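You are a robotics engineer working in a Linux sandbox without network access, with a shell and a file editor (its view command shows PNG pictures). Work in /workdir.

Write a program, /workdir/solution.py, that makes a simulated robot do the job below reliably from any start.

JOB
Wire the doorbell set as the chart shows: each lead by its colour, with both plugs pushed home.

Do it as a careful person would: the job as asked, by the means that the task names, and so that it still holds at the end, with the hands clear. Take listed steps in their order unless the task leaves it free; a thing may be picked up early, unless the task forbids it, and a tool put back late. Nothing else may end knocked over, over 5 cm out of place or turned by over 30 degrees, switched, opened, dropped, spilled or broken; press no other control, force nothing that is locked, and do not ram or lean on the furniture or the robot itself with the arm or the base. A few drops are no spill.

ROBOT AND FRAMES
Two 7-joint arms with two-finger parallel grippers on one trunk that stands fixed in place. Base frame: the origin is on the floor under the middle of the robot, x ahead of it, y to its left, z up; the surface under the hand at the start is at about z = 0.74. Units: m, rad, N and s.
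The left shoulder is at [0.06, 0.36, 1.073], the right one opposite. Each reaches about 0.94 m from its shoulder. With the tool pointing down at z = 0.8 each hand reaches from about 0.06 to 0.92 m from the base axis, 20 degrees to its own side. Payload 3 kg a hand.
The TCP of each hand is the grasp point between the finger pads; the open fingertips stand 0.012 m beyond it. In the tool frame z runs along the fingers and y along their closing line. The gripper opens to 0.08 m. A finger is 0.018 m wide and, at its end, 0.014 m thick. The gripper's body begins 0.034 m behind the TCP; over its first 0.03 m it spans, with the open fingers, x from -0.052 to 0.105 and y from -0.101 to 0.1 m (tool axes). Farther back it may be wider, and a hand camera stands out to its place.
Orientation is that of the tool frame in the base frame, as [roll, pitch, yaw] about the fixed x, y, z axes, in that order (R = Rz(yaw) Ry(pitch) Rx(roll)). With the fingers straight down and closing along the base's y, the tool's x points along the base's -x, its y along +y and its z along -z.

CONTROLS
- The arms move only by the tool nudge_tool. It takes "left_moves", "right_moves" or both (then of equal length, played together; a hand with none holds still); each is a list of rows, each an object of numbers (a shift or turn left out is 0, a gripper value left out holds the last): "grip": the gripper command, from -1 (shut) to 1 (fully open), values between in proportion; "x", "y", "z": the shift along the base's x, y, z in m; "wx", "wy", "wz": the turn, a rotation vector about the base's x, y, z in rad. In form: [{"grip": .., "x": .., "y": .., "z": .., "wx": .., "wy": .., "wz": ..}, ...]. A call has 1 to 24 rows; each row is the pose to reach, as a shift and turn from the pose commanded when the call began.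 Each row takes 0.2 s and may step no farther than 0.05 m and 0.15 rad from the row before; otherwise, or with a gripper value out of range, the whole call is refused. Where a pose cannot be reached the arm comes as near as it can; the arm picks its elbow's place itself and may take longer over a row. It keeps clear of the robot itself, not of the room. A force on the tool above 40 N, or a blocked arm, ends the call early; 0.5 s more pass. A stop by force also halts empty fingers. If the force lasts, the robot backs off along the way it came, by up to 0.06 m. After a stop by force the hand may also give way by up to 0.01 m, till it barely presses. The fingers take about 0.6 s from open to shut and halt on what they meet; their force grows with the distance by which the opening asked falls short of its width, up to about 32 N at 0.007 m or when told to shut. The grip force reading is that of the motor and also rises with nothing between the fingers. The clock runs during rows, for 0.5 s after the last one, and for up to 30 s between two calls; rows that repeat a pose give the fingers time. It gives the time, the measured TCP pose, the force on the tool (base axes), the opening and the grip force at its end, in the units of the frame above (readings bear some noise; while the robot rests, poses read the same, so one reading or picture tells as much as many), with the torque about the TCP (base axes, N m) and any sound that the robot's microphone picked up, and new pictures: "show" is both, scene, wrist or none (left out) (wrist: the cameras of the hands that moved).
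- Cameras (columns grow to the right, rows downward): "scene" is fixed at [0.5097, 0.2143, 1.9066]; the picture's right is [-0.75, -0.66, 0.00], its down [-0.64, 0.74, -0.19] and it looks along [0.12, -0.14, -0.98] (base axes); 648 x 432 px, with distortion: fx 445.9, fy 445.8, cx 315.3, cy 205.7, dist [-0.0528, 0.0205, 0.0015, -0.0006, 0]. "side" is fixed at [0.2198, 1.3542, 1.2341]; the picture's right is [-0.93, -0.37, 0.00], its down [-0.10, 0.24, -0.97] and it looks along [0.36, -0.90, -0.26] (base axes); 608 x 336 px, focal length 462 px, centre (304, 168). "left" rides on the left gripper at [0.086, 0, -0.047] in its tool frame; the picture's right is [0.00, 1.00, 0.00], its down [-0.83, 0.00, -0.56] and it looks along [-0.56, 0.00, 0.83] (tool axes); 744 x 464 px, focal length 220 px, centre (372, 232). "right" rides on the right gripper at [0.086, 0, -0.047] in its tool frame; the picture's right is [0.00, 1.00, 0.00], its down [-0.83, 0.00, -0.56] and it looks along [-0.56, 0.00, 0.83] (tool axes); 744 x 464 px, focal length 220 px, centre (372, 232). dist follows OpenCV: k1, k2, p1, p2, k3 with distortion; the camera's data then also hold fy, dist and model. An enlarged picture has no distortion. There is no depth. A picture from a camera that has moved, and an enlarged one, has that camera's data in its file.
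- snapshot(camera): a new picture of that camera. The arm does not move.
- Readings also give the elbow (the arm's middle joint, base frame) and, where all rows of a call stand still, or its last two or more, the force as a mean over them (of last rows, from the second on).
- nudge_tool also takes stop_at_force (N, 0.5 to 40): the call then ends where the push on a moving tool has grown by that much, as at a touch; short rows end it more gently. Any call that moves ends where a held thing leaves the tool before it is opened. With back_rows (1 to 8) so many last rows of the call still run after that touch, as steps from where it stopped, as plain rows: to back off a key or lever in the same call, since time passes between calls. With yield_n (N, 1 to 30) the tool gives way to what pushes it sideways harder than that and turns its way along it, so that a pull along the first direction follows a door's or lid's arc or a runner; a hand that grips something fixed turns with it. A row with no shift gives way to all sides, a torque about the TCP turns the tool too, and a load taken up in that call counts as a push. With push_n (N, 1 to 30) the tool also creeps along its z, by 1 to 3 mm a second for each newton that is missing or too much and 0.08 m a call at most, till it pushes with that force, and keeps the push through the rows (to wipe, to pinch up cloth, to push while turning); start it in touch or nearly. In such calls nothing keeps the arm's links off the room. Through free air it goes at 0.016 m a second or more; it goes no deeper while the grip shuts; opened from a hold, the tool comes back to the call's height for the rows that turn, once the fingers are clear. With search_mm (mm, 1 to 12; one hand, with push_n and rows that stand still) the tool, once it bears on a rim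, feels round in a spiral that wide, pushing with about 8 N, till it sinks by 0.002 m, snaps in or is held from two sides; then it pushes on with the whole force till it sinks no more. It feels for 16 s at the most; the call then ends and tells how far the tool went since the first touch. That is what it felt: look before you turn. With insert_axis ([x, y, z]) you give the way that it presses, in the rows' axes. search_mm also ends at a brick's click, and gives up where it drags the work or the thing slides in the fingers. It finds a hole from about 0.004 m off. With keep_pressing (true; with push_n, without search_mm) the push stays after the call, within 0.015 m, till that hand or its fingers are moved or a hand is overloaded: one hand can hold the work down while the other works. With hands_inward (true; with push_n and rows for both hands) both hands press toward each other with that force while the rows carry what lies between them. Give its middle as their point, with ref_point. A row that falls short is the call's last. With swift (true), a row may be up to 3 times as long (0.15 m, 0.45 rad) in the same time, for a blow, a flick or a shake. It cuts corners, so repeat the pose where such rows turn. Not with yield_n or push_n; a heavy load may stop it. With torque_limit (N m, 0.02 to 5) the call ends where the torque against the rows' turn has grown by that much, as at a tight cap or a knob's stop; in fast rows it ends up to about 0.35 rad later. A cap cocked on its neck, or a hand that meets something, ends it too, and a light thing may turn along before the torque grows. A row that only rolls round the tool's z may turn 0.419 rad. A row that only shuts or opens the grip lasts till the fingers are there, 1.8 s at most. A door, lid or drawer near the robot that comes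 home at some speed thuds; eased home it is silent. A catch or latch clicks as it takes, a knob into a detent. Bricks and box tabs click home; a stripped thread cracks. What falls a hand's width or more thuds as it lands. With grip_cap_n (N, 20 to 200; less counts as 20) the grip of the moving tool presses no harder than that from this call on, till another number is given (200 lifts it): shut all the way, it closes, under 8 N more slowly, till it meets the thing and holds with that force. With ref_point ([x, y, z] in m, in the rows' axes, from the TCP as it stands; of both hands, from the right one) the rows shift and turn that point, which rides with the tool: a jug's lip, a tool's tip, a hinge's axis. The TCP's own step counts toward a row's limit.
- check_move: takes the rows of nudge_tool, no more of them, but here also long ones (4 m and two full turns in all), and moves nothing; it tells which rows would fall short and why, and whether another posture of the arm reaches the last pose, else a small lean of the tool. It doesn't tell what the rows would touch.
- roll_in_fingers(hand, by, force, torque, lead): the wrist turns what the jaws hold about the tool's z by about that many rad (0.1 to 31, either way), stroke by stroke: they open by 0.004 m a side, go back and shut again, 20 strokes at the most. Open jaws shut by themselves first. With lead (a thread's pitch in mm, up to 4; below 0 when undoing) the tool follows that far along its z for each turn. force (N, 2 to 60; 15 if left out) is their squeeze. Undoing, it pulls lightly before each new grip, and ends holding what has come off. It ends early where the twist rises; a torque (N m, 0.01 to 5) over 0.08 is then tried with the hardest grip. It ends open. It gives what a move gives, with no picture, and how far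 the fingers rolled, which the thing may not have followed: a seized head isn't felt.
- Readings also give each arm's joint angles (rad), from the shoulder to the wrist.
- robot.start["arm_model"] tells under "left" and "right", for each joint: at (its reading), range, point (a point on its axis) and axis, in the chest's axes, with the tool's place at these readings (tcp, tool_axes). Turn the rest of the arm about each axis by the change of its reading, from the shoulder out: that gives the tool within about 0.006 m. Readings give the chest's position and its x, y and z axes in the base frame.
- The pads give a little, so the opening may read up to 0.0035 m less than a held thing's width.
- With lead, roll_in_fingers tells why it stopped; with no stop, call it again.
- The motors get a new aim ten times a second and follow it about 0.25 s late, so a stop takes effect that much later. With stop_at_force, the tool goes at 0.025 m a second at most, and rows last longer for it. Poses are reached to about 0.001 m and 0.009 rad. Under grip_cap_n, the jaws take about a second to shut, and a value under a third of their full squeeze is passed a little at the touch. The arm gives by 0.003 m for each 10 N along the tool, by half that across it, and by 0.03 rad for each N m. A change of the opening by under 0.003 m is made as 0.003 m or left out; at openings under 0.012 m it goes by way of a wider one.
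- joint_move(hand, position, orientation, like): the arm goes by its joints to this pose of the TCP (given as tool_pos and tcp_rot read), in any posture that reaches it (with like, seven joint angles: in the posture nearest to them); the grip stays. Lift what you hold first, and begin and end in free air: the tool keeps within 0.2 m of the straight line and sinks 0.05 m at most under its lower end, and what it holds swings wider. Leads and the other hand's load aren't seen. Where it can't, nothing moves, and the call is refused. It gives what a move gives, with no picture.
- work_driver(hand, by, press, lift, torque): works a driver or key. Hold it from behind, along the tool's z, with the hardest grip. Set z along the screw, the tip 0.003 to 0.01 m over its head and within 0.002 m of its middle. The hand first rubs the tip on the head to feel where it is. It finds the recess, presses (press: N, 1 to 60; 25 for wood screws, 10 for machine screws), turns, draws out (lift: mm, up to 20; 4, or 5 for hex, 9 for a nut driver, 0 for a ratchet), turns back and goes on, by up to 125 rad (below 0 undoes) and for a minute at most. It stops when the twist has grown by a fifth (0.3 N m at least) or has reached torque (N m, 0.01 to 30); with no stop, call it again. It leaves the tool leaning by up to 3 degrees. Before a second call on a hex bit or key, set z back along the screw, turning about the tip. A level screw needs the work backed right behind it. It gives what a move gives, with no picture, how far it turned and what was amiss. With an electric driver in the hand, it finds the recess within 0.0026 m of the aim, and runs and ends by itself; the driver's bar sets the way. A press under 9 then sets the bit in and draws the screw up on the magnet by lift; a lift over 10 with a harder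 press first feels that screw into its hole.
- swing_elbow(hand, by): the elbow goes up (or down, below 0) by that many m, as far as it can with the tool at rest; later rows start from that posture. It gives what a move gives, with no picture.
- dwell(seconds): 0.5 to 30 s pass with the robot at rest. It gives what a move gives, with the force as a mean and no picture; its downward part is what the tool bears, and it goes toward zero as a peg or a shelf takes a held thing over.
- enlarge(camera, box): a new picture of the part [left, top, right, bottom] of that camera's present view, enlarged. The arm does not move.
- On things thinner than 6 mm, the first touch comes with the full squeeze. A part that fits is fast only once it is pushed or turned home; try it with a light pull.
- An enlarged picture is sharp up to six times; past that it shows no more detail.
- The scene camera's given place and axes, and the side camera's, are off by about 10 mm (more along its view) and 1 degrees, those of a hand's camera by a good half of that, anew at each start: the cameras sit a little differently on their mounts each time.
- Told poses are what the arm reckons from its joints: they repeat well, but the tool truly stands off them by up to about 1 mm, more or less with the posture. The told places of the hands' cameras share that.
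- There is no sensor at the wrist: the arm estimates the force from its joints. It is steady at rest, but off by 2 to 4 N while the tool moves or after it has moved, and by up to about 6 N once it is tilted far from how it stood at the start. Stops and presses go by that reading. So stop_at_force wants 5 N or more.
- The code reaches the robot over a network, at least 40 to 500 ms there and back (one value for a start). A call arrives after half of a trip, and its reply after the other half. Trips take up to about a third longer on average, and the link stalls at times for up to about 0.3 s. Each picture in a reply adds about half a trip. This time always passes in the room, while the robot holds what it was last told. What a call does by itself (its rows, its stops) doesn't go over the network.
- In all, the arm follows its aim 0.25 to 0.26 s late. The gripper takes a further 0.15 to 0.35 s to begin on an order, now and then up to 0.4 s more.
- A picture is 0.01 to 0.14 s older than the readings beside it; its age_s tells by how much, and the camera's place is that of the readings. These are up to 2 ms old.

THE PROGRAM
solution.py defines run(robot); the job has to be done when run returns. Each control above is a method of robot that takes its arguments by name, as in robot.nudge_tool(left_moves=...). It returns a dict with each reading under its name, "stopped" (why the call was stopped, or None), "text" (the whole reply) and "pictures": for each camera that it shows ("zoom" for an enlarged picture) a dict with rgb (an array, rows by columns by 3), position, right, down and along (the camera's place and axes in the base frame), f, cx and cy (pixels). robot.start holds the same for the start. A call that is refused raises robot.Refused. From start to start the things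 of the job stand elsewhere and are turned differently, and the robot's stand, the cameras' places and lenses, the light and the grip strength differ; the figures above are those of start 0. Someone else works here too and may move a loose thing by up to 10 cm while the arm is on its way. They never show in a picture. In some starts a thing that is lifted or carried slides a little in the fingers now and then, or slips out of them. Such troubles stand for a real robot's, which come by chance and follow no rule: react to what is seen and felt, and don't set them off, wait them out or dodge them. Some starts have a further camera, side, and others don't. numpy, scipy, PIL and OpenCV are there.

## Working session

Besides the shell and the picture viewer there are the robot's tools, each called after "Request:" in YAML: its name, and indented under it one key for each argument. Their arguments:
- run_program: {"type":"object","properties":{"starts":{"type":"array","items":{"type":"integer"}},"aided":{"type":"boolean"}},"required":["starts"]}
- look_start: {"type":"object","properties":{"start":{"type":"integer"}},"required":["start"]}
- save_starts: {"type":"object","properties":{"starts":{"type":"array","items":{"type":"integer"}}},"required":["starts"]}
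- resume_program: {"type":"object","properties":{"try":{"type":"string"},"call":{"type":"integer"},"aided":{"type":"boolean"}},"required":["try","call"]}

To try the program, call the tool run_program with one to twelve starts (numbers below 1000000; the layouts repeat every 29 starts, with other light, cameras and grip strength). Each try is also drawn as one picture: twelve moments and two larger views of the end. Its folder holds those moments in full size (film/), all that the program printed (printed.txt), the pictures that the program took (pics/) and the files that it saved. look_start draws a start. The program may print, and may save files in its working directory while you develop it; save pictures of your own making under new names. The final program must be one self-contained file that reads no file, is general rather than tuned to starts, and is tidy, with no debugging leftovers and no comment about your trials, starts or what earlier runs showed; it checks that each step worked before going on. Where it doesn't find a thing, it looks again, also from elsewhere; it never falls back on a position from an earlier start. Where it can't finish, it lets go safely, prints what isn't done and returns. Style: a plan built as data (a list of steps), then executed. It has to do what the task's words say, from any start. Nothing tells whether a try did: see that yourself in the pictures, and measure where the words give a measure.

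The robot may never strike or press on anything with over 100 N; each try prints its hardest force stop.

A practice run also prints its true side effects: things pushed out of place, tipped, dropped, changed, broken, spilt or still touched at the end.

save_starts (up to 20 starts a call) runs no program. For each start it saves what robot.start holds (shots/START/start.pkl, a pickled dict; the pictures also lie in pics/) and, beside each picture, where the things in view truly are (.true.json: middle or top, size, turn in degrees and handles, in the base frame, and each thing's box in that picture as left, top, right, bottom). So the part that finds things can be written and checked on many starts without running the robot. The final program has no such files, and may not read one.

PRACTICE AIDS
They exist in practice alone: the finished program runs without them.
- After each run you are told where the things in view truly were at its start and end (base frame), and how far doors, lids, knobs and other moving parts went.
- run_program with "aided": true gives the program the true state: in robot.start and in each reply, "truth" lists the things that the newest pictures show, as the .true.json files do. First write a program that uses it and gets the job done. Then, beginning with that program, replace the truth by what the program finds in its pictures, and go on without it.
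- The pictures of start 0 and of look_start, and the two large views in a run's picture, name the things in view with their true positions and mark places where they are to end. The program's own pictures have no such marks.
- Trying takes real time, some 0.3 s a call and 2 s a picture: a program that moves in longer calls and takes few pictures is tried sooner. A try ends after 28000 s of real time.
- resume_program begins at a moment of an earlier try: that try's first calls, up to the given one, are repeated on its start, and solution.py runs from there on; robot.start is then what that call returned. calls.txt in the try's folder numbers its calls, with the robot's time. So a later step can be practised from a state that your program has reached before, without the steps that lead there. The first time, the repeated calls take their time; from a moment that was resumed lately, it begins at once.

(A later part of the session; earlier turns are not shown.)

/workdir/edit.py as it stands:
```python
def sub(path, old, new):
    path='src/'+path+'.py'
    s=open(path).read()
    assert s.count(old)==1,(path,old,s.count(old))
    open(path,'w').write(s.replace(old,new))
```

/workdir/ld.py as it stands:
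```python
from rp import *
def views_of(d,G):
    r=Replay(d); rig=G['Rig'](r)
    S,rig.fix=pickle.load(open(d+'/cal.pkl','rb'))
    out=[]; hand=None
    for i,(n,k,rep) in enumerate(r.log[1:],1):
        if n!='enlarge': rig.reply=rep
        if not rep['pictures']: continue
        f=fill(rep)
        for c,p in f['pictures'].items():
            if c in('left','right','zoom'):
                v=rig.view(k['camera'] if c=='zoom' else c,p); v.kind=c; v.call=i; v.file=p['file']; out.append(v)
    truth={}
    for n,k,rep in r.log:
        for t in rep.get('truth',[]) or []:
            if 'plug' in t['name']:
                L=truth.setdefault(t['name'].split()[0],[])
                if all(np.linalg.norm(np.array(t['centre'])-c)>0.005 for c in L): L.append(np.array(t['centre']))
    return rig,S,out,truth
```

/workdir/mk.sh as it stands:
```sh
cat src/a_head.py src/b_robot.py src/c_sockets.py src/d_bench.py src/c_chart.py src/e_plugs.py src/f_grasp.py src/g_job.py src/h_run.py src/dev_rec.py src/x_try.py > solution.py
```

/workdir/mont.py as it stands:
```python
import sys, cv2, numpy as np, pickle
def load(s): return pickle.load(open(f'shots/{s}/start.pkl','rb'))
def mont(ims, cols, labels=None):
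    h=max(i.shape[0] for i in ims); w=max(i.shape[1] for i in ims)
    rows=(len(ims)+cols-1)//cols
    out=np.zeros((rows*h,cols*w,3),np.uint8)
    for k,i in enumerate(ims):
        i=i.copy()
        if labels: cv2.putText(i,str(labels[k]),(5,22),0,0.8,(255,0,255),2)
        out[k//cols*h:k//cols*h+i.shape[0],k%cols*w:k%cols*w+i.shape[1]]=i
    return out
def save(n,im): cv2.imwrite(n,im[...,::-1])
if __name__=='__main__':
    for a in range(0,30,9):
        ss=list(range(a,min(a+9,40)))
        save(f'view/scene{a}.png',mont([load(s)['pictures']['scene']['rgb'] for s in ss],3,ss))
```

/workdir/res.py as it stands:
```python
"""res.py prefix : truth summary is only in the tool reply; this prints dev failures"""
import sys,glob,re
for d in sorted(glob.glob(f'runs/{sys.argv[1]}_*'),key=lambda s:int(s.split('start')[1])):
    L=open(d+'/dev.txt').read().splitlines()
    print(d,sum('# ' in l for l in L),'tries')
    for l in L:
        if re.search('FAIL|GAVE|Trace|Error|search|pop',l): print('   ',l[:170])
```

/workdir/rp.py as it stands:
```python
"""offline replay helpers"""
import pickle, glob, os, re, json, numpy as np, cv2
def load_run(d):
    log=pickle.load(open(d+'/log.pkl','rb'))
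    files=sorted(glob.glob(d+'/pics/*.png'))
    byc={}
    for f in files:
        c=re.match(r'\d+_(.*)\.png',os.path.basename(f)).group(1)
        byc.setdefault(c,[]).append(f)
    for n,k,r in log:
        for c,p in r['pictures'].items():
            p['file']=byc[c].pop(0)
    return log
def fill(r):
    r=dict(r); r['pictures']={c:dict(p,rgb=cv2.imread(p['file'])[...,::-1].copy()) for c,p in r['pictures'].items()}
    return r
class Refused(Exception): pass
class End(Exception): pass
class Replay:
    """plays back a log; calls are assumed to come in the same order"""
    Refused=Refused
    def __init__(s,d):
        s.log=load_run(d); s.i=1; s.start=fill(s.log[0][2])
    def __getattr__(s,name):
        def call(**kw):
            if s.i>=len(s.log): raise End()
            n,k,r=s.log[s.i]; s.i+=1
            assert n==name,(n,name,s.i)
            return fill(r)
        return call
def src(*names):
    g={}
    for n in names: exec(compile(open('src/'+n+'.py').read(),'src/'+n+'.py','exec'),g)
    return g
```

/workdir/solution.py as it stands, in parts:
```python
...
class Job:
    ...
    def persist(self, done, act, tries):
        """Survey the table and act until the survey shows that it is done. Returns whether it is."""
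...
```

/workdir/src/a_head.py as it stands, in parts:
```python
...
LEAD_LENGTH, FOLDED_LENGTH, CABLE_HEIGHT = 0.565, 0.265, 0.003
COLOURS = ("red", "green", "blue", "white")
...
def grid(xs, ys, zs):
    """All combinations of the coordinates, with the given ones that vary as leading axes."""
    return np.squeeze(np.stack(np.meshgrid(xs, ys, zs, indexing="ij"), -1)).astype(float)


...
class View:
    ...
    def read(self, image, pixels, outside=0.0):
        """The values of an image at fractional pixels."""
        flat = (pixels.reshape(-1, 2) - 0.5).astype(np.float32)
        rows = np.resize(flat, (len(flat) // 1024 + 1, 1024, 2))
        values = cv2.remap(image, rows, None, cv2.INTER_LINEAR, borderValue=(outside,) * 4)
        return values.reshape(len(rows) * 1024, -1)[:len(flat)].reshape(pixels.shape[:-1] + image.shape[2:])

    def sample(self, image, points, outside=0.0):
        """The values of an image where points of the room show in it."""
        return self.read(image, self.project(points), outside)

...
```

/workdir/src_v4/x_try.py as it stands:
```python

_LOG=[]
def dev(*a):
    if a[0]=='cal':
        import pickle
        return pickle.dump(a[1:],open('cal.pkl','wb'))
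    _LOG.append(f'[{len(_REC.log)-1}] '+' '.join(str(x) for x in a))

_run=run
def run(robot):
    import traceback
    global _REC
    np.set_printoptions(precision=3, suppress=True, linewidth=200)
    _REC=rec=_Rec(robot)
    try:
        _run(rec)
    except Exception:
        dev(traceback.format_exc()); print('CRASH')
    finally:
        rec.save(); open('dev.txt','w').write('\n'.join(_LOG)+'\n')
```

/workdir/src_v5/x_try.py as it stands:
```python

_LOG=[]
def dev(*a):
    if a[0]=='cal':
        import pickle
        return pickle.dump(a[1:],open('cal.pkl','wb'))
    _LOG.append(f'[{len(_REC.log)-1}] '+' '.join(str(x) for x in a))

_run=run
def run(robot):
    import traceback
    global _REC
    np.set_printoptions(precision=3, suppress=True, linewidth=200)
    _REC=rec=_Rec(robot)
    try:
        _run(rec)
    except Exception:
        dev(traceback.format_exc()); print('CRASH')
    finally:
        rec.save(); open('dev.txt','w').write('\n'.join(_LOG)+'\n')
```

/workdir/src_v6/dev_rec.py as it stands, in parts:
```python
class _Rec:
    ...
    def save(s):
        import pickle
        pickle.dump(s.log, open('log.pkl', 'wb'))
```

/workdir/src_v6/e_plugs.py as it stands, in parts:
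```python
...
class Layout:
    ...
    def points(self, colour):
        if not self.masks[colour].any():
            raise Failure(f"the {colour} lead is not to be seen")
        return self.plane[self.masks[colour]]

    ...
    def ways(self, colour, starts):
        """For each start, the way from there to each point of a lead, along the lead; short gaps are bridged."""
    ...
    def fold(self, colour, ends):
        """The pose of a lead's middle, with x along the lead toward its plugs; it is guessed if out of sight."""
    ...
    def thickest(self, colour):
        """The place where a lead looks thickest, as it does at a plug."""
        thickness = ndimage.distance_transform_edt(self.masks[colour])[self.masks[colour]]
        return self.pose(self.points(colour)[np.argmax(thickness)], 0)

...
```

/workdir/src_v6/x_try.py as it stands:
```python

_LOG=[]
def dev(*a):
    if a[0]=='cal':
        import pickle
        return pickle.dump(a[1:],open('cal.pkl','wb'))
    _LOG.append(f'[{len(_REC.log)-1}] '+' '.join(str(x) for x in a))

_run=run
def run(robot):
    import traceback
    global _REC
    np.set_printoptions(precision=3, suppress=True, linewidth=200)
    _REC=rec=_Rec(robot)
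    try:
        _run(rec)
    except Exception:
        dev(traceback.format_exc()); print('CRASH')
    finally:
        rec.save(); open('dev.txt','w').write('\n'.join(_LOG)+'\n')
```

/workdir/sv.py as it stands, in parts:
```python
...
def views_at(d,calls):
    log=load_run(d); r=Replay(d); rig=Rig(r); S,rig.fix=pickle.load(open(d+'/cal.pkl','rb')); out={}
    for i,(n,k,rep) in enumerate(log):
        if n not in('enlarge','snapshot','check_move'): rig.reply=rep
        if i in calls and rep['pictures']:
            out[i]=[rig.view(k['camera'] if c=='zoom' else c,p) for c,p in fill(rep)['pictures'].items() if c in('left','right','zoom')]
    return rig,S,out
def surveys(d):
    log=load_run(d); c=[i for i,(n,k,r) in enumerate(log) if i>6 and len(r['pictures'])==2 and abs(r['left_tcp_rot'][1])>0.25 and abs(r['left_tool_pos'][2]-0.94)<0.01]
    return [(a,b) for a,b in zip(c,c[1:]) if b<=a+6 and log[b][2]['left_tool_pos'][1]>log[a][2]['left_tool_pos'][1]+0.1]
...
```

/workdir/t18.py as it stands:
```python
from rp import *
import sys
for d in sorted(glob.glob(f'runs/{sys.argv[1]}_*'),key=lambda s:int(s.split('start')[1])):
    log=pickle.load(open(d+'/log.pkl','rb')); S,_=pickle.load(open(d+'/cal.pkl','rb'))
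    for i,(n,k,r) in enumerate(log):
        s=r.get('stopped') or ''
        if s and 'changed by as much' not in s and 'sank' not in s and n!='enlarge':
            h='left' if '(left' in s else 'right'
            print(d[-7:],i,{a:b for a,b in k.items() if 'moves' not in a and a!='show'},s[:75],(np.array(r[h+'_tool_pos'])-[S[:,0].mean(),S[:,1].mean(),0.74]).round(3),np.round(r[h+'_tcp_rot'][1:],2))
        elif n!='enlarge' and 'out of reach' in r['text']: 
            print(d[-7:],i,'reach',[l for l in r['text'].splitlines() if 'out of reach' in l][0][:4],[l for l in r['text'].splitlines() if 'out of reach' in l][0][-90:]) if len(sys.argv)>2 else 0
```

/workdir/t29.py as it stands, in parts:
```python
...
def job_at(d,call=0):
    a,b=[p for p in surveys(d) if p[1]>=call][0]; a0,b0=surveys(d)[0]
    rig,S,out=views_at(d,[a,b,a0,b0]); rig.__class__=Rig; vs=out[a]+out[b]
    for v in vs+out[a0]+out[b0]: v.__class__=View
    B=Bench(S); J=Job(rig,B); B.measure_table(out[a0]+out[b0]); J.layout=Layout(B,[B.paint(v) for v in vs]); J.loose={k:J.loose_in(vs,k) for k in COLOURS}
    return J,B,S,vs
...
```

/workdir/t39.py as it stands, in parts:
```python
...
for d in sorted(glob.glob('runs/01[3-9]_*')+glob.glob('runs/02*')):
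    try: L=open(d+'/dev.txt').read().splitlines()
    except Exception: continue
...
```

View /workdir/view/a.png

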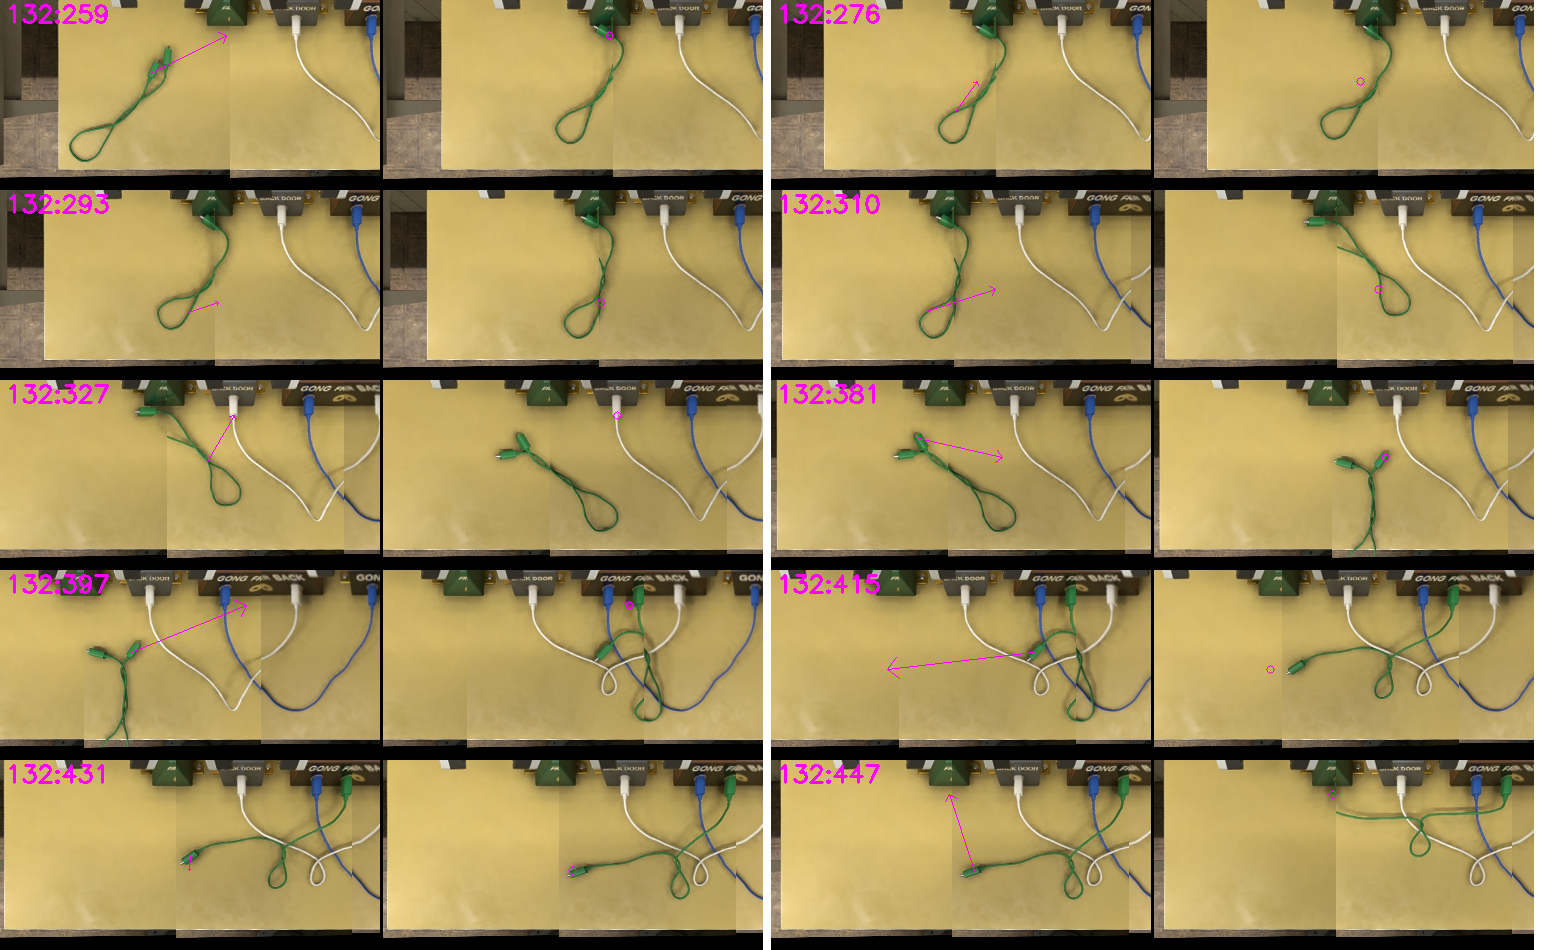

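```bash
cd /workdir && cat > t40.py <<'EOF'
"""t40.py NNN starts colour : the lead after each haul, with the wrist's turn"""
from sv import *
import glob,re
ims=[];labs=[]
for s in sys.argv[2].split(','):
    d=glob.glob(f'runs/{sys.argv[1]}_start{s}')[0]; log=load_run(d); sv=surveys(d)
    for l in open(d+'/dev.txt').read().splitlines():
        if re.search(f'# haul ({sys.argv[3]})',l):
            c=int(l[1:l.index(']')]); aft=[p for p in sv if p[1]>c][0]
            br=[[float(x) for x in b.split()] for b in re.findall(r'\[([^\]]*)\]',l)[1:]]
            rig,S,out=views_at(d,[*aft]); X=S[:,0].mean(); yc=(br[2][1]+br[3][1])/2; res=0.002
            vs=out[aft[0]]+out[aft[1]]; P=grid(np.arange(X,X-0.30,-res),np.arange(yc+0.19,yc-0.19,-res),0.745)
            a=np.array([v.sample(v.rgb,P) for v in vs]); dist=np.array([np.abs(P[...,1]-v.origin[1]) for v in vs])
            ims.append(np.take_along_axis(a,np.argmin(dist,0)[None,...,None],0)[0].astype('u1')[:150,:190].copy()); labs.append(f'{s}:{c} {br[2][2]-br[0][2]:.1f}')
save('view/a.png',mont(ims,8,labs))
EOF
python t40.py '01[45]' 132,135,143,145,148,167,171,122,123,125,126,134,141,150,120 green
```

```text
(no output)
```

View /workdir/view/a.png

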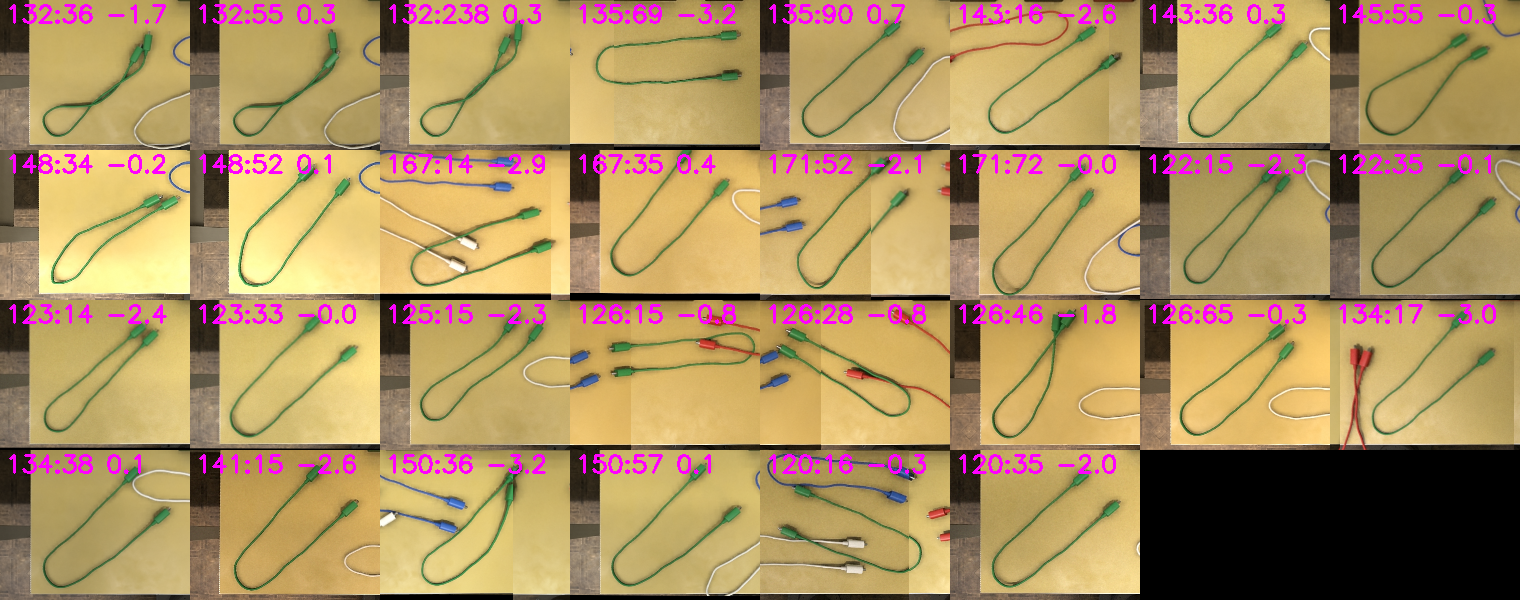

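```bash
cd /workdir && cat > t41.py <<'EOF'
from t29 import *
for d in sorted(glob.glob('runs/01[345]_*'),key=lambda s:int(s.split('start')[1])%29):
    J,B,S,vs=job_at(d,0)
    m={c:round(float(J.layout.points(c)[:,0].min()-B.table[0,0]),3) for c in COLOURS}
    m={c:v for c,v in m.items() if v<0.035}
    if m: print(int(d.split('start')[1])%29,d[5:],m)
EOF
python t41.py
```

```text
0 013_start29 {'red': 0.034}
1 013_start30 {'white': 0.022}
2 013_start31 {'green': 0.01, 'white': 0.02}
3 013_start32 {'green': 0.01, 'white': 0.01}
3 015_start148 {'green': 0.01, 'white': 0.01}
5 014_start121 {'white': 0.01}
5 015_start150 {'white': 0.01}
11 014_start127 {'white': 0.03}
12 014_start128 {'green': 0.01, 'white': 0.01}
13 013_start42 {'green': 0.01, 'white': 0.014}
15 014_start131 {'white': 0.03}
16 015_start132 {'green': 0.024, 'white': 0.016}
17 013_start46 {'green': 0.01}
18 015_start134 {'red': 0.022}
19 015_start135 {'red': 0.01, 'white': 0.01}
20 013_start49 {'blue': 0.024}
21 013_start50 {'green': 0.012, 'blue': 0.01, 'white': 0.01}
22 013_start51 {'green': 0.018}
22 015_start167 {'green': 0.018}
23 013_start52 {'white': 0.01}
23 014_start139 {'white': 0.01}
24 015_start140 {'green': 0.01, 'blue': 0.01}
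26 013_start55 {'white': 0.01}
26 015_start171 {'white': 0.01}
28 015_start173 {'green': 0.01, 'white': 0.01}
28 013_start57 {'green': 0.01, 'white': 0.01}
```

```bash
cd /workdir && cat > t41.py <<'EOF'
from t29 import *
for d in sorted(glob.glob('runs/01[345]_*'),key=lambda s:int(s.split('start')[1])%29):
    if int(d.split('start')[1])%29 not in (2,3,5,12,13,17,19,21,23,24,26,28): continue
    J,B,S,vs=job_at(d,0); out=[]
    for c in COLOURS:
        P=J.layout.points(c)
        if P[:,0].min()-B.table[0,0]<0.016:
            ends=J.loose[c] or [J.layout.thickest(c)]
            way=J.layout.ways(c,ends).min(0); depth=np.minimum(way,LEAD_LENGTH-way)
            out.append((c,len(J.loose[c]),round(float(FOLDED_LENGTH-depth.max()),3),round(float(J.layout.fold(c,ends)[0]-B.table[0,0]),3)))
    print(int(d.split('start')[1])%29,d[5:],out)
EOF
python t41.py
```

```text
2 013_start31 [('green', 2, -0.017, 0.032)]
3 013_start32 [('green', 2, 0.067, -0.014), ('white', 2, -0.011, 0.011)]
3 015_start148 [('green', 2, 0.068, -0.015), ('white', 2, -0.01, 0.012)]
5 014_start121 [('white', 2, 0.005, 0.01)]
5 015_start150 [('white', 2, 0.006, 0.011)]
12 014_start128 [('green', 2, -0.011, 0.012), ('white', 2, 0.004, 0.01)]
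13 013_start42 [('green', 2, 0.089, -0.017), ('white', 2, -0.017, 0.118)]
17 013_start46 [('green', 2, 0.165, -0.044)]
19 015_start135 [('red', 2, -0.006, 0.012), ('white', 2, 0.136, -0.034)]
21 013_start50 [('green', 2, -0.017, 0.03), ('blue', 2, -0.017, 0.023), ('white', 2, -0.017, 0.029)]
23 013_start52 [('white', 2, 0.105, -0.025)]
23 014_start139 [('white', 2, 0.118, -0.033)]
24 015_start140 [('green', 2, -0.017, 0.028), ('blue', 2, -0.017, 0.029)]
26 013_start55 [('white', 2, 0.124, -0.031)]
26 015_start171 [('white', 2, 0.116, -0.034)]
28 015_start173 [('green', 2, -0.011, 0.013), ('white', 2, 0.015, 0.008)]
28 013_start57 [('green', 2, -0.012, 0.012), ('white', 2, 0.009, 0.007)]
```

```bash
cd /workdir && python - <<'EOF'
from edit import sub
sub('g_job','''    def draw_in(self, colour, berth):
        """Haul a lead at once if it lies at the table's front edge, where another one might sweep it off."""
        safe = self.persist(lambda: self.layout.points(colour)[:, 0].min() > self.bench.table[0, 0] + 0.016, None, 0)
''','''    def overhangs(self, colour):
        """Whether a part of the lead hangs over the table's front edge."""
        edge, plugs = self.bench.table[0, 0], self.loose[colour]
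        if len(plugs) < 2:
            return self.layout.points(colour)[:, 0].min() < edge + 0.016
        return self.layout.fold(colour, plugs)[0] < edge + 0.003

    def draw_in(self, colour, berth):
        """Haul a lead at once if it overhangs, as another one might sweep it off the table."""
        safe = self.persist(lambda: not self.overhangs(colour), None, 0)
''')
EOF
sh mk.sh && python -c "import ast;ast.parse(open('solution.py').read())" && rm -rf src_v7 && cp -r src src_v7; python -c "print([174+l for l in (2,3,5,12,13,17,19,21,23,24,26,28)])"
```

```text
[176, 177, 179, 186, 187, 191, 193, 195, 197, 198, 200, 202]
```

Request:
run_program:
  starts: [176,177,179,186,187,191,193,195,197,198,200,202]

```text
start 176: the program ran to its end; ended at 1152 s after 440 calls; force stops 0; side effects: none; picture: runs/016_start176/film.png
truly, at the start (base frame, m): green lead middle [0.479, -0.172, 0.743]; green plug middle [0.464, -0.02, 0.747], turned 170.0 degrees; green plug middle [0.513, -0.023, 0.747], turned 6.0 degrees; white lead middle [0.498, 0.262, 0.743]; white plug middle [0.481, 0.109, 0.747], turned 176.0 degrees; white plug middle [0.531, 0.112, 0.747], turned 22.0 degrees; blue lead middle [0.587, 0.304, 0.743]; blue plug middle [0.598, 0.151, 0.747], turned -176.0 degrees; blue plug middle [0.646, 0.162, 0.747], turned 30.0 degrees; red lead middle [0.65, -0.184, 0.743]; red plug middle [0.642, -0.03, 0.747], turned 166.0 degrees; red plug middle [0.692, -0.036, 0.747], turned 159.0 degrees
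truly, at the end (base frame, m): green lead middle [0.598, 0.198, 0.765]; green plug middle [0.713, 0.38, 0.77], turned 95.0 degrees; green plug middle [0.713, 0.048, 0.77], turned 22.0 degrees; white lead middle [0.581, 0.088, 0.752]; white plug middle [0.713, -0.064, 0.77], turned -93.0 degrees; white plug middle [0.713, 0.24, 0.77], turned -117.0 degrees; blue lead middle [0.587, -0.054, 0.752]; blue plug middle [0.713, -0.2, 0.77], turned 75.0 degrees; blue plug middle [0.713, 0.104, 0.77], turned -96.0 degrees; red lead middle [0.587, -0.174, 0.754]; red plug middle [0.713, -0.008, 0.77], turned 136.0 degrees; red plug middle [0.713, -0.34, 0.77], turned 91.0 degrees
All leads are wired as the chart shows.

start 177: the program ran to its end; ended at 882 s after 343 calls; force stops 0; side effects: none; picture: runs/016_start177/film.png
truly, at the start (base frame, m): green lead middle [0.401, -0.48, 0.739]; green plug middle [0.469, -0.343, 0.748], turned -35.0 degrees; green plug middle [0.509, -0.372, 0.748], turned -35.0 degrees; white lead middle [0.45, -0.004, 0.743]; white plug middle [0.511, -0.145, 0.747], turned -154.0 degrees; white plug middle [0.553, -0.118, 0.747], turned -154.0 degrees; blue lead middle [0.619, 0.185, 0.743]; blue plug middle [0.583, 0.035, 0.747], turned 167.0 degrees; blue plug middle [0.633, 0.032, 0.747], turned 12.0 degrees; red lead middle [0.607, -0.372, 0.743]; red plug middle [0.566, -0.224, 0.747], turned 179.0 degrees; red plug middle [0.616, -0.219, 0.747], turned 171.0 degrees
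truly, at the end (base frame, m): green lead middle [0.583, 0.064, 0.765]; green plug middle [0.663, 0.23, 0.77], turned -113.0 degrees; green plug middle [0.663, -0.102, 0.77], turned 103.0 degrees; white lead middle [0.533, -0.06, 0.751]; white plug middle [0.663, -0.214, 0.77], turned -111.0 degrees; white plug middle [0.663, 0.09, 0.77], turned -101.0 degrees; blue lead middle [0.532, -0.193, 0.75]; blue plug middle [0.663, -0.35, 0.77], turned 89.0 degrees; blue plug middle [0.663, -0.046, 0.77], turned 91.0 degrees; red lead middle [0.538, -0.324, 0.752]; red plug middle [0.663, -0.158, 0.77], turned -30.0 degrees; red plug middle [0.663, -0.49, 0.77], turned 92.0 degrees
All leads are wired as the chart shows.

start 179: the program ran to its end; ended at 869 s after 393 calls; force stops 0; side effects: none; picture: runs/016_start179/film.png
truly, at the start (base frame, m): green lead middle [0.677, -0.379, 0.744]; green plug middle [0.559, -0.28, 0.747], turned -146.0 degrees; green plug middle [0.598, -0.248, 0.747], turned -147.0 degrees; white lead middle [0.536, 0.014, 0.743]; white plug middle [0.596, -0.128, 0.747], turned -154.0 degrees; white plug middle [0.638, -0.101, 0.747], turned -154.0 degrees; blue lead middle [0.697, 0.138, 0.743]; blue plug middle [0.623, 0.004, 0.747], turned 151.0 degrees; blue plug middle [0.67, -0.013, 0.747], turned -3.0 degrees; red lead middle [0.649, -0.417, 0.744]; red plug middle [0.693, -0.27, 0.747], turned -28.0 degrees; red plug middle [0.738, -0.291, 0.748], turned -83.0 degrees
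truly, at the end (base frame, m): green lead middle [0.681, 0.064, 0.756]; green plug middle [0.763, 0.23, 0.77], turned 90.0 degrees; green plug middle [0.763, -0.102, 0.77], turned 80.0 degrees; white lead middle [0.633, -0.062, 0.751]; white plug middle [0.763, -0.214, 0.77], turned 90.0 degrees; white plug middle [0.763, 0.09, 0.77], turned -87.0 degrees; blue lead middle [0.633, -0.197, 0.75]; blue plug middle [0.763, -0.35, 0.77], turned 95.0 degrees; blue plug middle [0.763, -0.046, 0.77], turned 88.0 degrees; red lead middle [0.637, -0.326, 0.753]; red plug middle [0.763, -0.158, 0.77], turned -17.0 degrees; red plug middle [0.763, -0.49, 0.77], turned 66.0 degrees
All leads are wired as the chart shows.

start 186: the program ran to its end; ended at 770 s after 335 calls; force stops 0; side effects: none; picture: runs/016_start186/film.png
truly, at the start (base frame, m): green lead middle [0.548, -0.199, 0.743]; green plug middle [0.602, -0.055, 0.747], turned 143.0 degrees; green plug middle [0.645, -0.08, 0.747], turned -22.0 degrees; white lead middle [0.512, 0.252, 0.742]; white plug middle [0.537, 0.1, 0.747], turned -167.0 degrees; white plug middle [0.584, 0.116, 0.747], turned -167.0 degrees; blue lead middle [0.704, 0.2, 0.743]; blue plug middle [0.687, 0.047, 0.747], turned 174.0 degrees; blue plug middle [0.737, 0.05, 0.747], turned 20.0 degrees; red lead middle [0.611, -0.309, 0.743]; red plug middle [0.666, -0.166, 0.747], turned 143.0 degrees; red plug middle [0.709, -0.191, 0.747], turned 135.0 degrees
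truly, at the end (base frame, m): green lead middle [0.638, 0.115, 0.752]; green plug middle [0.763, 0.28, 0.77], turned 81.0 degrees; green plug middle [0.763, -0.052, 0.77], turned 60.0 degrees; white lead middle [0.633, -0.009, 0.751]; white plug middle [0.763, -0.164, 0.77], turned 123.0 degrees; white plug middle [0.763, 0.14, 0.77], turned -89.0 degrees; blue lead middle [0.632, -0.147, 0.75]; blue plug middle [0.763, -0.3, 0.77], turned 141.0 degrees; blue plug middle [0.763, 0.004, 0.77], turned -81.0 degrees; red lead middle [0.638, -0.274, 0.753]; red plug middle [0.763, -0.108, 0.77], turned 82.0 degrees; red plug middle [0.763, -0.44, 0.77], turned -19.0 degrees
All leads are wired as the chart shows.

start 187: the program ran to its end; ended at 1168 s after 439 calls; force stops 0; side effects: none; picture: runs/016_start187/film.png
truly, at the start (base frame, m): green lead middle [0.491, -0.291, 0.725]; green plug middle [0.511, -0.141, 0.747], turned -23.0 degrees; green plug middle [0.558, -0.161, 0.747], turned -25.0 degrees; white lead middle [0.581, 0.18, 0.743]; white plug middle [0.523, 0.038, 0.747], turned 160.0 degrees; white plug middle [0.571, 0.026, 0.747], turned 7.0 degrees; blue lead middle [0.685, 0.23, 0.743]; blue plug middle [0.671, 0.077, 0.747], turned 175.0 degrees; blue plug middle [0.721, 0.081, 0.747], turned 20.0 degrees; red lead middle [0.714, -0.251, 0.743]; red plug middle [0.64, -0.123, 0.747], turned -155.0 degrees; red plug middle [0.683, -0.097, 0.747], turned -156.0 degrees
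truly, at the end (base frame, m): green lead middle [0.638, 0.115, 0.757]; green plug middle [0.763, -0.052, 0.77], turned -179.0 degrees; green plug middle [0.762, 0.28, 0.769], turned -140.0 degrees; white lead middle [0.631, -0.011, 0.751]; white plug middle [0.763, -0.164, 0.77], turned 97.0 degrees; white plug middle [0.763, 0.14, 0.77], turned -93.0 degrees; blue lead middle [0.634, -0.148, 0.75]; blue plug middle [0.763, -0.3, 0.77], turned 151.0 degrees; blue plug middle [0.763, 0.004, 0.77], turned 102.0 degrees; red lead middle [0.639, -0.269, 0.753]; red plug middle [0.763, -0.108, 0.77], turned -15.0 degrees; red plug middle [0.763, -0.44, 0.77], turned -67.0 degrees
All leads are wired as the chart shows.

start 191: the program ran to its end; ended at 838 s after 360 calls; force stops 0; side effects: none; picture: runs/016_start191/film.png
truly, at the start (base frame, m): green lead middle [0.467, -0.244, 0.701]; green plug middle [0.517, -0.111, 0.748], turned -31.0 degrees; green plug middle [0.556, -0.144, 0.747], turned -40.0 degrees; white lead middle [0.576, 0.207, 0.743]; white plug middle [0.54, 0.057, 0.747], turned 169.0 degrees; white plug middle [0.59, 0.054, 0.747], turned 152.0 degrees; blue lead middle [0.64, 0.299, 0.743]; blue plug middle [0.624, 0.146, 0.747], turned 171.0 degrees; blue plug middle [0.674, 0.149, 0.747], turned 22.0 degrees; red lead middle [0.648, -0.186, 0.743]; red plug middle [0.67, -0.034, 0.747], turned 155.0 degrees; red plug middle [0.718, -0.049, 0.747], turned 148.0 degrees
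truly, at the end (base frame, m): green lead middle [0.64, 0.212, 0.756]; green plug middle [0.763, 0.048, 0.77], turned 87.0 degrees; green plug middle [0.763, 0.38, 0.77], turned -100.0 degrees; white lead middle [0.631, 0.092, 0.754]; white plug middle [0.763, 0.24, 0.77], turned 40.0 degrees; white plug middle [0.763, -0.064, 0.77], turned 88.0 degrees; blue lead middle [0.632, -0.046, 0.751]; blue plug middle [0.763, -0.2, 0.77], turned -91.0 degrees; blue plug middle [0.763, 0.104, 0.77], turned 91.0 degrees; red lead middle [0.638, -0.174, 0.753]; red plug middle [0.763, -0.008, 0.77], turned -40.0 degrees; red plug middle [0.763, -0.34, 0.77], turned -90.0 degrees
All leads are wired as the chart shows.

start 193: the program ran to its end; ended at 831 s after 367 calls; force stops 0; side effects: none; picture: runs/016_start193/film.png
truly, at the start (base frame, m): green lead middle [0.661, -0.248, 0.743]; green plug middle [0.623, -0.099, 0.747], turned 178.0 degrees; green plug middle [0.673, -0.095, 0.747], turned 14.0 degrees; white lead middle [0.427, 0.122, 0.716]; white plug middle [0.477, -0.018, 0.747], turned -146.0 degrees; white plug middle [0.516, 0.012, 0.747], turned -143.0 degrees; blue lead middle [0.663, 0.178, 0.743]; blue plug middle [0.588, 0.052, 0.747], turned 141.0 degrees; blue plug middle [0.63, 0.025, 0.747], turned -25.0 degrees; red lead middle [0.504, -0.301, 0.743]; red plug middle [0.569, -0.162, 0.747], turned 138.0 degrees; red plug middle [0.61, -0.19, 0.747], turned 126.0 degrees
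truly, at the end (base frame, m): green lead middle [0.628, 0.114, 0.759]; green plug middle [0.713, 0.28, 0.77], turned 114.0 degrees; green plug middle [0.713, -0.052, 0.77], turned -7.0 degrees; white lead middle [0.583, -0.008, 0.75]; white plug middle [0.713, -0.164, 0.77], turned -93.0 degrees; white plug middle [0.713, 0.14, 0.77], turned -101.0 degrees; blue lead middle [0.584, -0.153, 0.75]; blue plug middle [0.713, -0.3, 0.77], turned 144.0 degrees; blue plug middle [0.713, 0.004, 0.77], turned -119.0 degrees; red lead middle [0.589, -0.275, 0.753]; red plug middle [0.713, -0.108, 0.77], turned 24.0 degrees; red plug middle [0.713, -0.44, 0.77], turned 89.0 degrees
All leads are wired as the chart shows.

start 195: the program ran to its end; ended at 676 s after 328 calls; force stops 1, the hardest at 40 N; side effects: none; picture: runs/016_start195/film.png
truly, at the start (base frame, m): green lead middle [0.544, -0.285, 0.744]; green plug middle [0.54, -0.123, 0.747], turned 0.0 degrees; green plug middle [0.571, -0.147, 0.747], turned 8.0 degrees; white lead middle [0.538, 0.281, 0.744]; white plug middle [0.54, 0.13, 0.747], turned 12.0 degrees; white plug middle [0.6, 0.136, 0.747], turned -168.0 degrees; blue lead middle [0.551, 0.14, 0.743]; blue plug middle [0.581, -0.011, 0.747], turned 129.0 degrees; blue plug middle [0.627, 0.008, 0.747], turned -164.0 degrees; red lead middle [0.616, -0.224, 0.744]; red plug middle [0.633, -0.079, 0.747], turned 159.0 degrees; red plug middle [0.686, -0.08, 0.747], turned 153.0 degrees
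truly, at the end (base frame, m): green lead middle [0.638, 0.165, 0.752]; green plug middle [0.763, 0.33, 0.77], turned 85.0 degrees; green plug middle [0.763, -0.002, 0.77], turned 73.0 degrees; white lead middle [0.631, 0.036, 0.751]; white plug middle [0.763, -0.114, 0.77], turned 93.0 degrees; white plug middle [0.763, 0.19, 0.77], turned 108.0 degrees; blue lead middle [0.632, -0.1, 0.75]; blue plug middle [0.763, -0.25, 0.77], turned 80.0 degrees; blue plug middle [0.763, 0.054, 0.77], turned -99.0 degrees; red lead middle [0.638, -0.223, 0.752]; red plug middle [0.763, -0.058, 0.77], turned -90.0 degrees; red plug middle [0.763, -0.39, 0.77], turned -76.0 degrees
All leads are wired as the chart shows.

start 197: the program ran to its end; ended at 863 s after 397 calls; force stops 0; side effects: none; picture: runs/016_start197/film.png
truly, at the start (base frame, m): green lead middle [0.632, -0.26, 0.743]; green plug middle [0.604, -0.129, 0.747], turned -156.0 degrees; green plug middle [0.647, -0.104, 0.747], turned 37.0 degrees; white lead middle [0.435, -0.009, 0.719]; white plug middle [0.461, -0.158, 0.747], turned -157.0 degrees; white plug middle [0.509, -0.132, 0.747], turned -150.0 degrees; blue lead middle [0.7, 0.176, 0.743]; blue plug middle [0.659, 0.039, 0.747], turned 148.0 degrees; blue plug middle [0.705, 0.018, 0.747], turned -10.0 degrees; red lead middle [0.691, -0.411, 0.743]; red plug middle [0.656, -0.262, 0.747], turned 178.0 degrees; red plug middle [0.705, -0.257, 0.747], turned 174.0 degrees
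truly, at the end (base frame, m): green lead middle [0.592, 0.077, 0.752]; green plug middle [0.712, 0.23, 0.769], turned 4.0 degrees; green plug middle [0.713, -0.102, 0.77], turned -68.0 degrees; white lead middle [0.583, -0.054, 0.75]; white plug middle [0.713, -0.214, 0.77], turned 174.0 degrees; white plug middle [0.713, 0.09, 0.769], turned 167.0 degrees; blue lead middle [0.585, -0.21, 0.75]; blue plug middle [0.713, -0.35, 0.77], turned -138.0 degrees; blue plug middle [0.713, -0.046, 0.77], turned 166.0 degrees; red lead middle [0.588, -0.324, 0.754]; red plug middle [0.713, -0.158, 0.77], turned -91.0 degrees; red plug middle [0.713, -0.49, 0.77], turned -71.0 degrees
All leads are wired as the chart shows.

start 198: the program ran to its end; ended at 857 s after 388 calls; force stops 1, the hardest at 40 N; side effects: none; picture: runs/016_start198/film.png
truly, at the start (base frame, m): green lead middle [0.494, -0.298, 0.743]; green plug middle [0.507, -0.145, 0.747], turned 159.0 degrees; green plug middle [0.555, -0.157, 0.747], turned -4.0 degrees; white lead middle [0.597, 0.146, 0.743]; white plug middle [0.618, -0.006, 0.747], turned -170.0 degrees; white plug middle [0.666, 0.009, 0.747], turned 66.0 degrees; blue lead middle [0.503, 0.222, 0.743]; blue plug middle [0.524, 0.07, 0.747], turned -173.0 degrees; blue plug middle [0.572, 0.085, 0.747], turned 33.0 degrees; red lead middle [0.588, -0.232, 0.743]; red plug middle [0.605, -0.076, 0.747], turned 147.0 degrees; red plug middle [0.65, -0.098, 0.747], turned 146.0 degrees
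truly, at the end (base frame, m): green lead middle [0.625, 0.202, 0.765]; green plug middle [0.713, 0.38, 0.77], turned 56.0 degrees; green plug middle [0.713, 0.048, 0.77], turned 89.0 degrees; white lead middle [0.581, 0.086, 0.752]; white plug middle [0.713, -0.064, 0.77], turned -94.0 degrees; white plug middle [0.713, 0.24, 0.77], turned 94.0 degrees; blue lead middle [0.582, -0.047, 0.75]; blue plug middle [0.713, -0.2, 0.77], turned 101.0 degrees; blue plug middle [0.713, 0.104, 0.77], turned 93.0 degrees; red lead middle [0.588, -0.181, 0.752]; red plug middle [0.713, -0.008, 0.77], turned -74.0 degrees; red plug middle [0.713, -0.34, 0.77], turned 44.0 degrees
All leads are wired as the chart shows.

start 200: the program ran to its end; ended at 1080 s after 445 calls; force stops 0; side effects: none; picture: runs/016_start200/film.png
truly, at the start (base frame, m): green lead middle [0.624, -0.271, 0.743]; green plug middle [0.668, -0.124, 0.747], turned 147.0 degrees; green plug middle [0.713, -0.146, 0.747], turned -17.0 degrees; white lead middle [0.485, 0.123, 0.719]; white plug middle [0.513, -0.025, 0.747], turned -155.0 degrees; white plug middle [0.56, 0.001, 0.747], turned -150.0 degrees; blue lead middle [0.616, 0.172, 0.743]; blue plug middle [0.625, 0.019, 0.747], turned -177.0 degrees; blue plug middle [0.674, 0.03, 0.747], turned 29.0 degrees; red lead middle [0.697, -0.445, 0.743]; red plug middle [0.695, -0.292, 0.747], turned 164.0 degrees; red plug middle [0.744, -0.299, 0.747], turned 157.0 degrees
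truly, at the end (base frame, m): green lead middle [0.674, 0.065, 0.77]; green plug middle [0.763, 0.23, 0.77], turned -1.0 degrees; green plug middle [0.763, -0.102, 0.77], turned -97.0 degrees; white lead middle [0.632, -0.073, 0.757]; white plug middle [0.763, 0.09, 0.77], turned 88.0 degrees; white plug middle [0.763, -0.214, 0.77], turned -76.0 degrees; blue lead middle [0.632, -0.205, 0.752]; blue plug middle [0.763, -0.35, 0.77], turned 91.0 degrees; blue plug middle [0.763, -0.046, 0.77], turned 89.0 degrees; red lead middle [0.637, -0.323, 0.754]; red plug middle [0.763, -0.158, 0.77], turned 98.0 degrees; red plug middle [0.763, -0.49, 0.77], turned 62.0 degrees
All leads are wired as the chart shows.

start 202: the program ran to its end; ended at 837 s after 391 calls; force stops 0; side effects: none; picture: runs/016_start202/film.png
truly, at the start (base frame, m): green lead middle [0.469, -0.309, 0.743]; green plug middle [0.485, -0.157, 0.747], turned -9.0 degrees; green plug middle [0.533, -0.17, 0.747], turned -9.0 degrees; white lead middle [0.482, 0.046, 0.743]; white plug middle [0.543, -0.095, 0.747], turned -153.0 degrees; white plug middle [0.585, -0.068, 0.747], turned -153.0 degrees; blue lead middle [0.609, 0.192, 0.743]; blue plug middle [0.619, 0.039, 0.747], turned -177.0 degrees; blue plug middle [0.668, 0.05, 0.747], turned 28.0 degrees; red lead middle [0.693, -0.247, 0.743]; red plug middle [0.642, -0.111, 0.747], turned -162.0 degrees; red plug middle [0.687, -0.09, 0.747], turned -165.0 degrees
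truly, at the end (base frame, m): green lead middle [0.626, 0.11, 0.762]; green plug middle [0.713, 0.28, 0.77], turned 84.0 degrees; green plug middle [0.713, -0.052, 0.77], turned -81.0 degrees; white lead middle [0.582, -0.012, 0.755]; white plug middle [0.713, 0.14, 0.77], turned 89.0 degrees; white plug middle [0.713, -0.164, 0.77], turned 84.0 degrees; blue lead middle [0.582, -0.147, 0.75]; blue plug middle [0.713, -0.3, 0.77], turned -94.0 degrees; blue plug middle [0.713, 0.004, 0.77], turned -87.0 degrees; red lead middle [0.587, -0.27, 0.753]; red plug middle [0.713, -0.108, 0.77], turned -108.0 degrees; red plug middle [0.713, -0.44, 0.77], turned 88.0 degrees
All leads are wired as the chart shows.
```

```bash
cd /workdir; python res.py 016 | cut -c1-110 | grep -v tries; python t18.py 016 | cut -c1-160; grep -A8 -E '# (green 7|press 7)' runs/016_start197/dev.txt | grep -E '# (green 7|press 7)|push|left |shut' | cut -c1-130; tail -3 runs/016_start197/calls.txt | cut -c1-200; python -c "
import json;d=json.load(open('shots/0/pics/000_scene.true.json'));print(str(d)[:500])"
```

```text
    [81] FAIL the lead is not squarely between the fingers
    [112] FAIL the lead is not squarely between the fingers
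    [124] FAIL the fingers met something on their way down
    [156] FAIL the lead is not squarely between the fingers
    [241] search [] [ -0.157   0.905   4.12    4.229 -81.999] [-6.7, 1.5, -3.4] None
    [242] FAIL the plug did not snap in
    [260] search [] [-2.657  1.705  0.22  -9.345 -3.989] [-10.2, -2.5, 1.0] None
    [261] FAIL the plug did not snap in
    [279] search [] [ -2.857   1.205  -2.18  -18.57    5.243] [-11.9, -8.8, 8.9] None
    [280] FAIL the plug did not snap in
    [296] search [] [-2.857  0.505 -1.88  -7.262  0.545] [-13.0, -5.2, 3.3] None
    [297] FAIL the plug did not snap in
    [196] search [] [ -2.721   0.585  -1.196 -17.231 -21.   ] [-3.2, -1.1, -2.0] stopped in row 10 (left hand)
    [197] FAIL the plug did not snap in
    [137] FAIL the blue plug lies otherwise than it seemed
    [192] FAIL the white plug lies otherwise than it seemed
    [252] search [] [ 5.418 -6.303  0.67   4.475 -1.998] [-6.8, 2.9, 0.8] None
    [253] FAIL the plug did not snap in
tart195 66 {'stop_at_force': 6} stopped in row 6 (right hand): the force on the tool passed its limit at 40 [-0.172 -0.311  0.013] [-0.    3.09]
tart198 86 {'stop_at_force': 6} stopped in row 6 (left hand): the force on the tool passed its limit at 40  [-0.169  0.241  0.012] [0.   0.56]
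[243] # green 7 t=563 [ 0.669  0.398 -0.34 ] 1.7 left sides [-0.005  0.   ] 0 0.33 None
[251] shut 0.0006 0.0139 29.5 [-0.9, -0.3, 3.2]
[254] push True ['heard: snap'] [  1.3   0.1  -1.3   2.1 -16. ] [-2.0, 0.7, 1.7]
[255] left None 0.0024 0.0298 []
[258] # green 4 t=593 [ 0.604  0.246 -0.153] 3.6 left sides [-0.005  0.   ] 0 0.25 None
[389] # press 7 t=849 left
[393] shut 0.0006 0.0139 30.0 [0.8, -0.2, 3.2]
[394] push False [] [  3.1   0.   -0.8  -1.1 -12. ] [-18.4, 1.3, 5.7]
[395] left None -0.0025 0.0298 []
395 858.5 s nudge_tool
396 860.3 s nudge_tool
397 862.5 s nudge_tool
{'time_s': 0.0, 'things': [{'name': 'green lead', 'centre': [0.745, -0.171, 0.767], 'corners': [[0.769, -0.266, 0.801], [0.729, -0.041, 0.747], [0.687, -0.069, 0.747], [0.744, -0.273, 0.767]], 'top_z': 0.816, 'box': [308, 88, 362, 166]}, {'name': 'green plug', 'centre': [0.675, -0.05, 0.747], 'size': [0.015, 0.015, 0.05], 'yaw': 40.0, 'tilt': 90, 'foot_top_z': [0.74, 0.755], 'box': [323, 166, 330, 183]}, {'name': 'green plug', 'centre': [0.717, -0.022, 0.747], 'size': [0.015, 0.015, 0.05], 'yaw'
```

```bash
cd /workdir && grep -c 'did not snap' runs/016_*/dev.txt | grep -v ':0'; d=$(grep -l '^\[279\] search' runs/016_*/dev.txt); echo $d; grep -E '^\[(2[2-9][0-9]|3[0-3][0-9])\]' $d | grep -E '# |close|shut|carried|push|search' | cut -c1-135
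```

```text
runs/016_start187/dev.txt:4
runs/016_start191/dev.txt:1
runs/016_start198/dev.txt:1
runs/016_start187/dev.txt
[220] shut 0.0 0.014 31.8 [-1.7, 1.1, 1.7]
[222] carried None 0.0138 [-1.4, 1.3, -0.6] []
[224] push True ['heard: snap'] [  0.5   0.8   0.1   4.4 -14. ] [-3.9, 2.4, -1.7]
[229] # green 7 t=625 [0.722 0.359 0.576] 1.7 left sides [-0.009  0.   ] 0 0.33 None
[234] close [0.722 0.36  0.748 0.534 0.044] [0.92, 0.92]
[237] shut -0.0001 0.0143 32.2 [-2.2, 1.0, 0.6]
[238] carried None 0.0143 [-2.0, 1.8, 1.7] []
[240] push True [] [ -6.8   0.3  -3.5  -3.1 -16. ] [-1.5, 0.6, -0.9]
[241] search [] [ -0.157   0.905   4.12    4.229 -81.999] [-6.7, 1.5, -3.4] None
[248] # green 7 t=687 [0.643 0.281 0.057] -3.9 left sides [-0.005  0.   ] 0 0.33 None
[253] close [0.644 0.281 0.75  0.061 0.093] [0.92, 0.92]
[256] shut -0.0002 0.0143 32.2 [-0.7, -1.0, 1.5]
[257] carried None 0.0143 [-2.1, 0.5, -0.2] []
[259] push True [] [-4.3  0.4 -2.1 -1.1 -9. ] [-2.2, 0.7, -3.0]
[260] search [] [-2.657  1.705  0.22  -9.345 -3.989] [-10.2, -2.5, 1.0] None
[267] # green 7 t=748 [0.643 0.283 0.034] -0.9 left sides [-0.005  0.   ] 0 0.33 None
[272] close [0.643 0.283 0.75  0.068 0.082] [0.92, 0.92]
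[275] shut -0.0004 0.0143 32.1 [-0.8, 0.1, 0.6]
[276] carried None 0.0143 [-0.8, 0.1, 0.6] []
[278] push True [] [ -4.7   0.6  -2.3  -3.5 -14. ] [-3.9, 2.5, -3.0]
[279] search [] [ -2.857   1.205  -2.18  -18.57    5.243] [-11.9, -8.8, 8.9] None
[284] # green 7 t=803 [0.736 0.288 0.065] -3.8 left sides [-0.005  0.   ] 0 0.33 None
[289] close [0.736 0.289 0.749 0.035 0.101] [0.92, 0.9]
[292] shut 0.0006 0.014 31.8 [-0.7, -0.5, 1.6]
[293] carried None 0.014 [-1.5, 0.7, 0.9] []
[295] push True [] [ -4.6   0.4  -1.7  -0.5 -11. ] [-5.0, 1.7, -2.1]
[296] search [] [-2.857  0.505 -1.88  -7.262  0.545] [-13.0, -5.2, 3.3] None
[303] # green 7 t=861 [0.643 0.284 0.022] 0.8 left cable [-0.048 -0.005] 0.3 0.0 [ 0.669  0.22  -0.378]
[312] shut 0.0018 0.003 32.3 [-1.9, -1.1, -1.2]
[313] carried None 0.003 [-1.9, -0.6, -0.1] []
[318] # green 7 t=897 [ 0.671  0.226 -0.135] -3.3 left sides [-0.005  0.   ] 0 0.33 None
[323] close [ 0.672  0.227  0.749 -0.165  0.097] [0.92, 0.92]
[326] shut -0.0001 0.0143 31.9 [-1.9, 0.7, 0.0]
[327] carried None 0.0143 [0.6, 0.4, 0.9] []
[329] push True ['heard: snap'] [ -0.6   0.7  -1.8   2.3 -16. ] [-3.2, -0.6, -0.9]
[333] # red 0 t=931 [ 0.682 -0.468  1.206] 0.4 right sides [-0.005  0.   ] 0 0.33 None
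[338] close [ 0.682 -0.465  0.746  1.191 -0.044] [0.92, 0.9]
```

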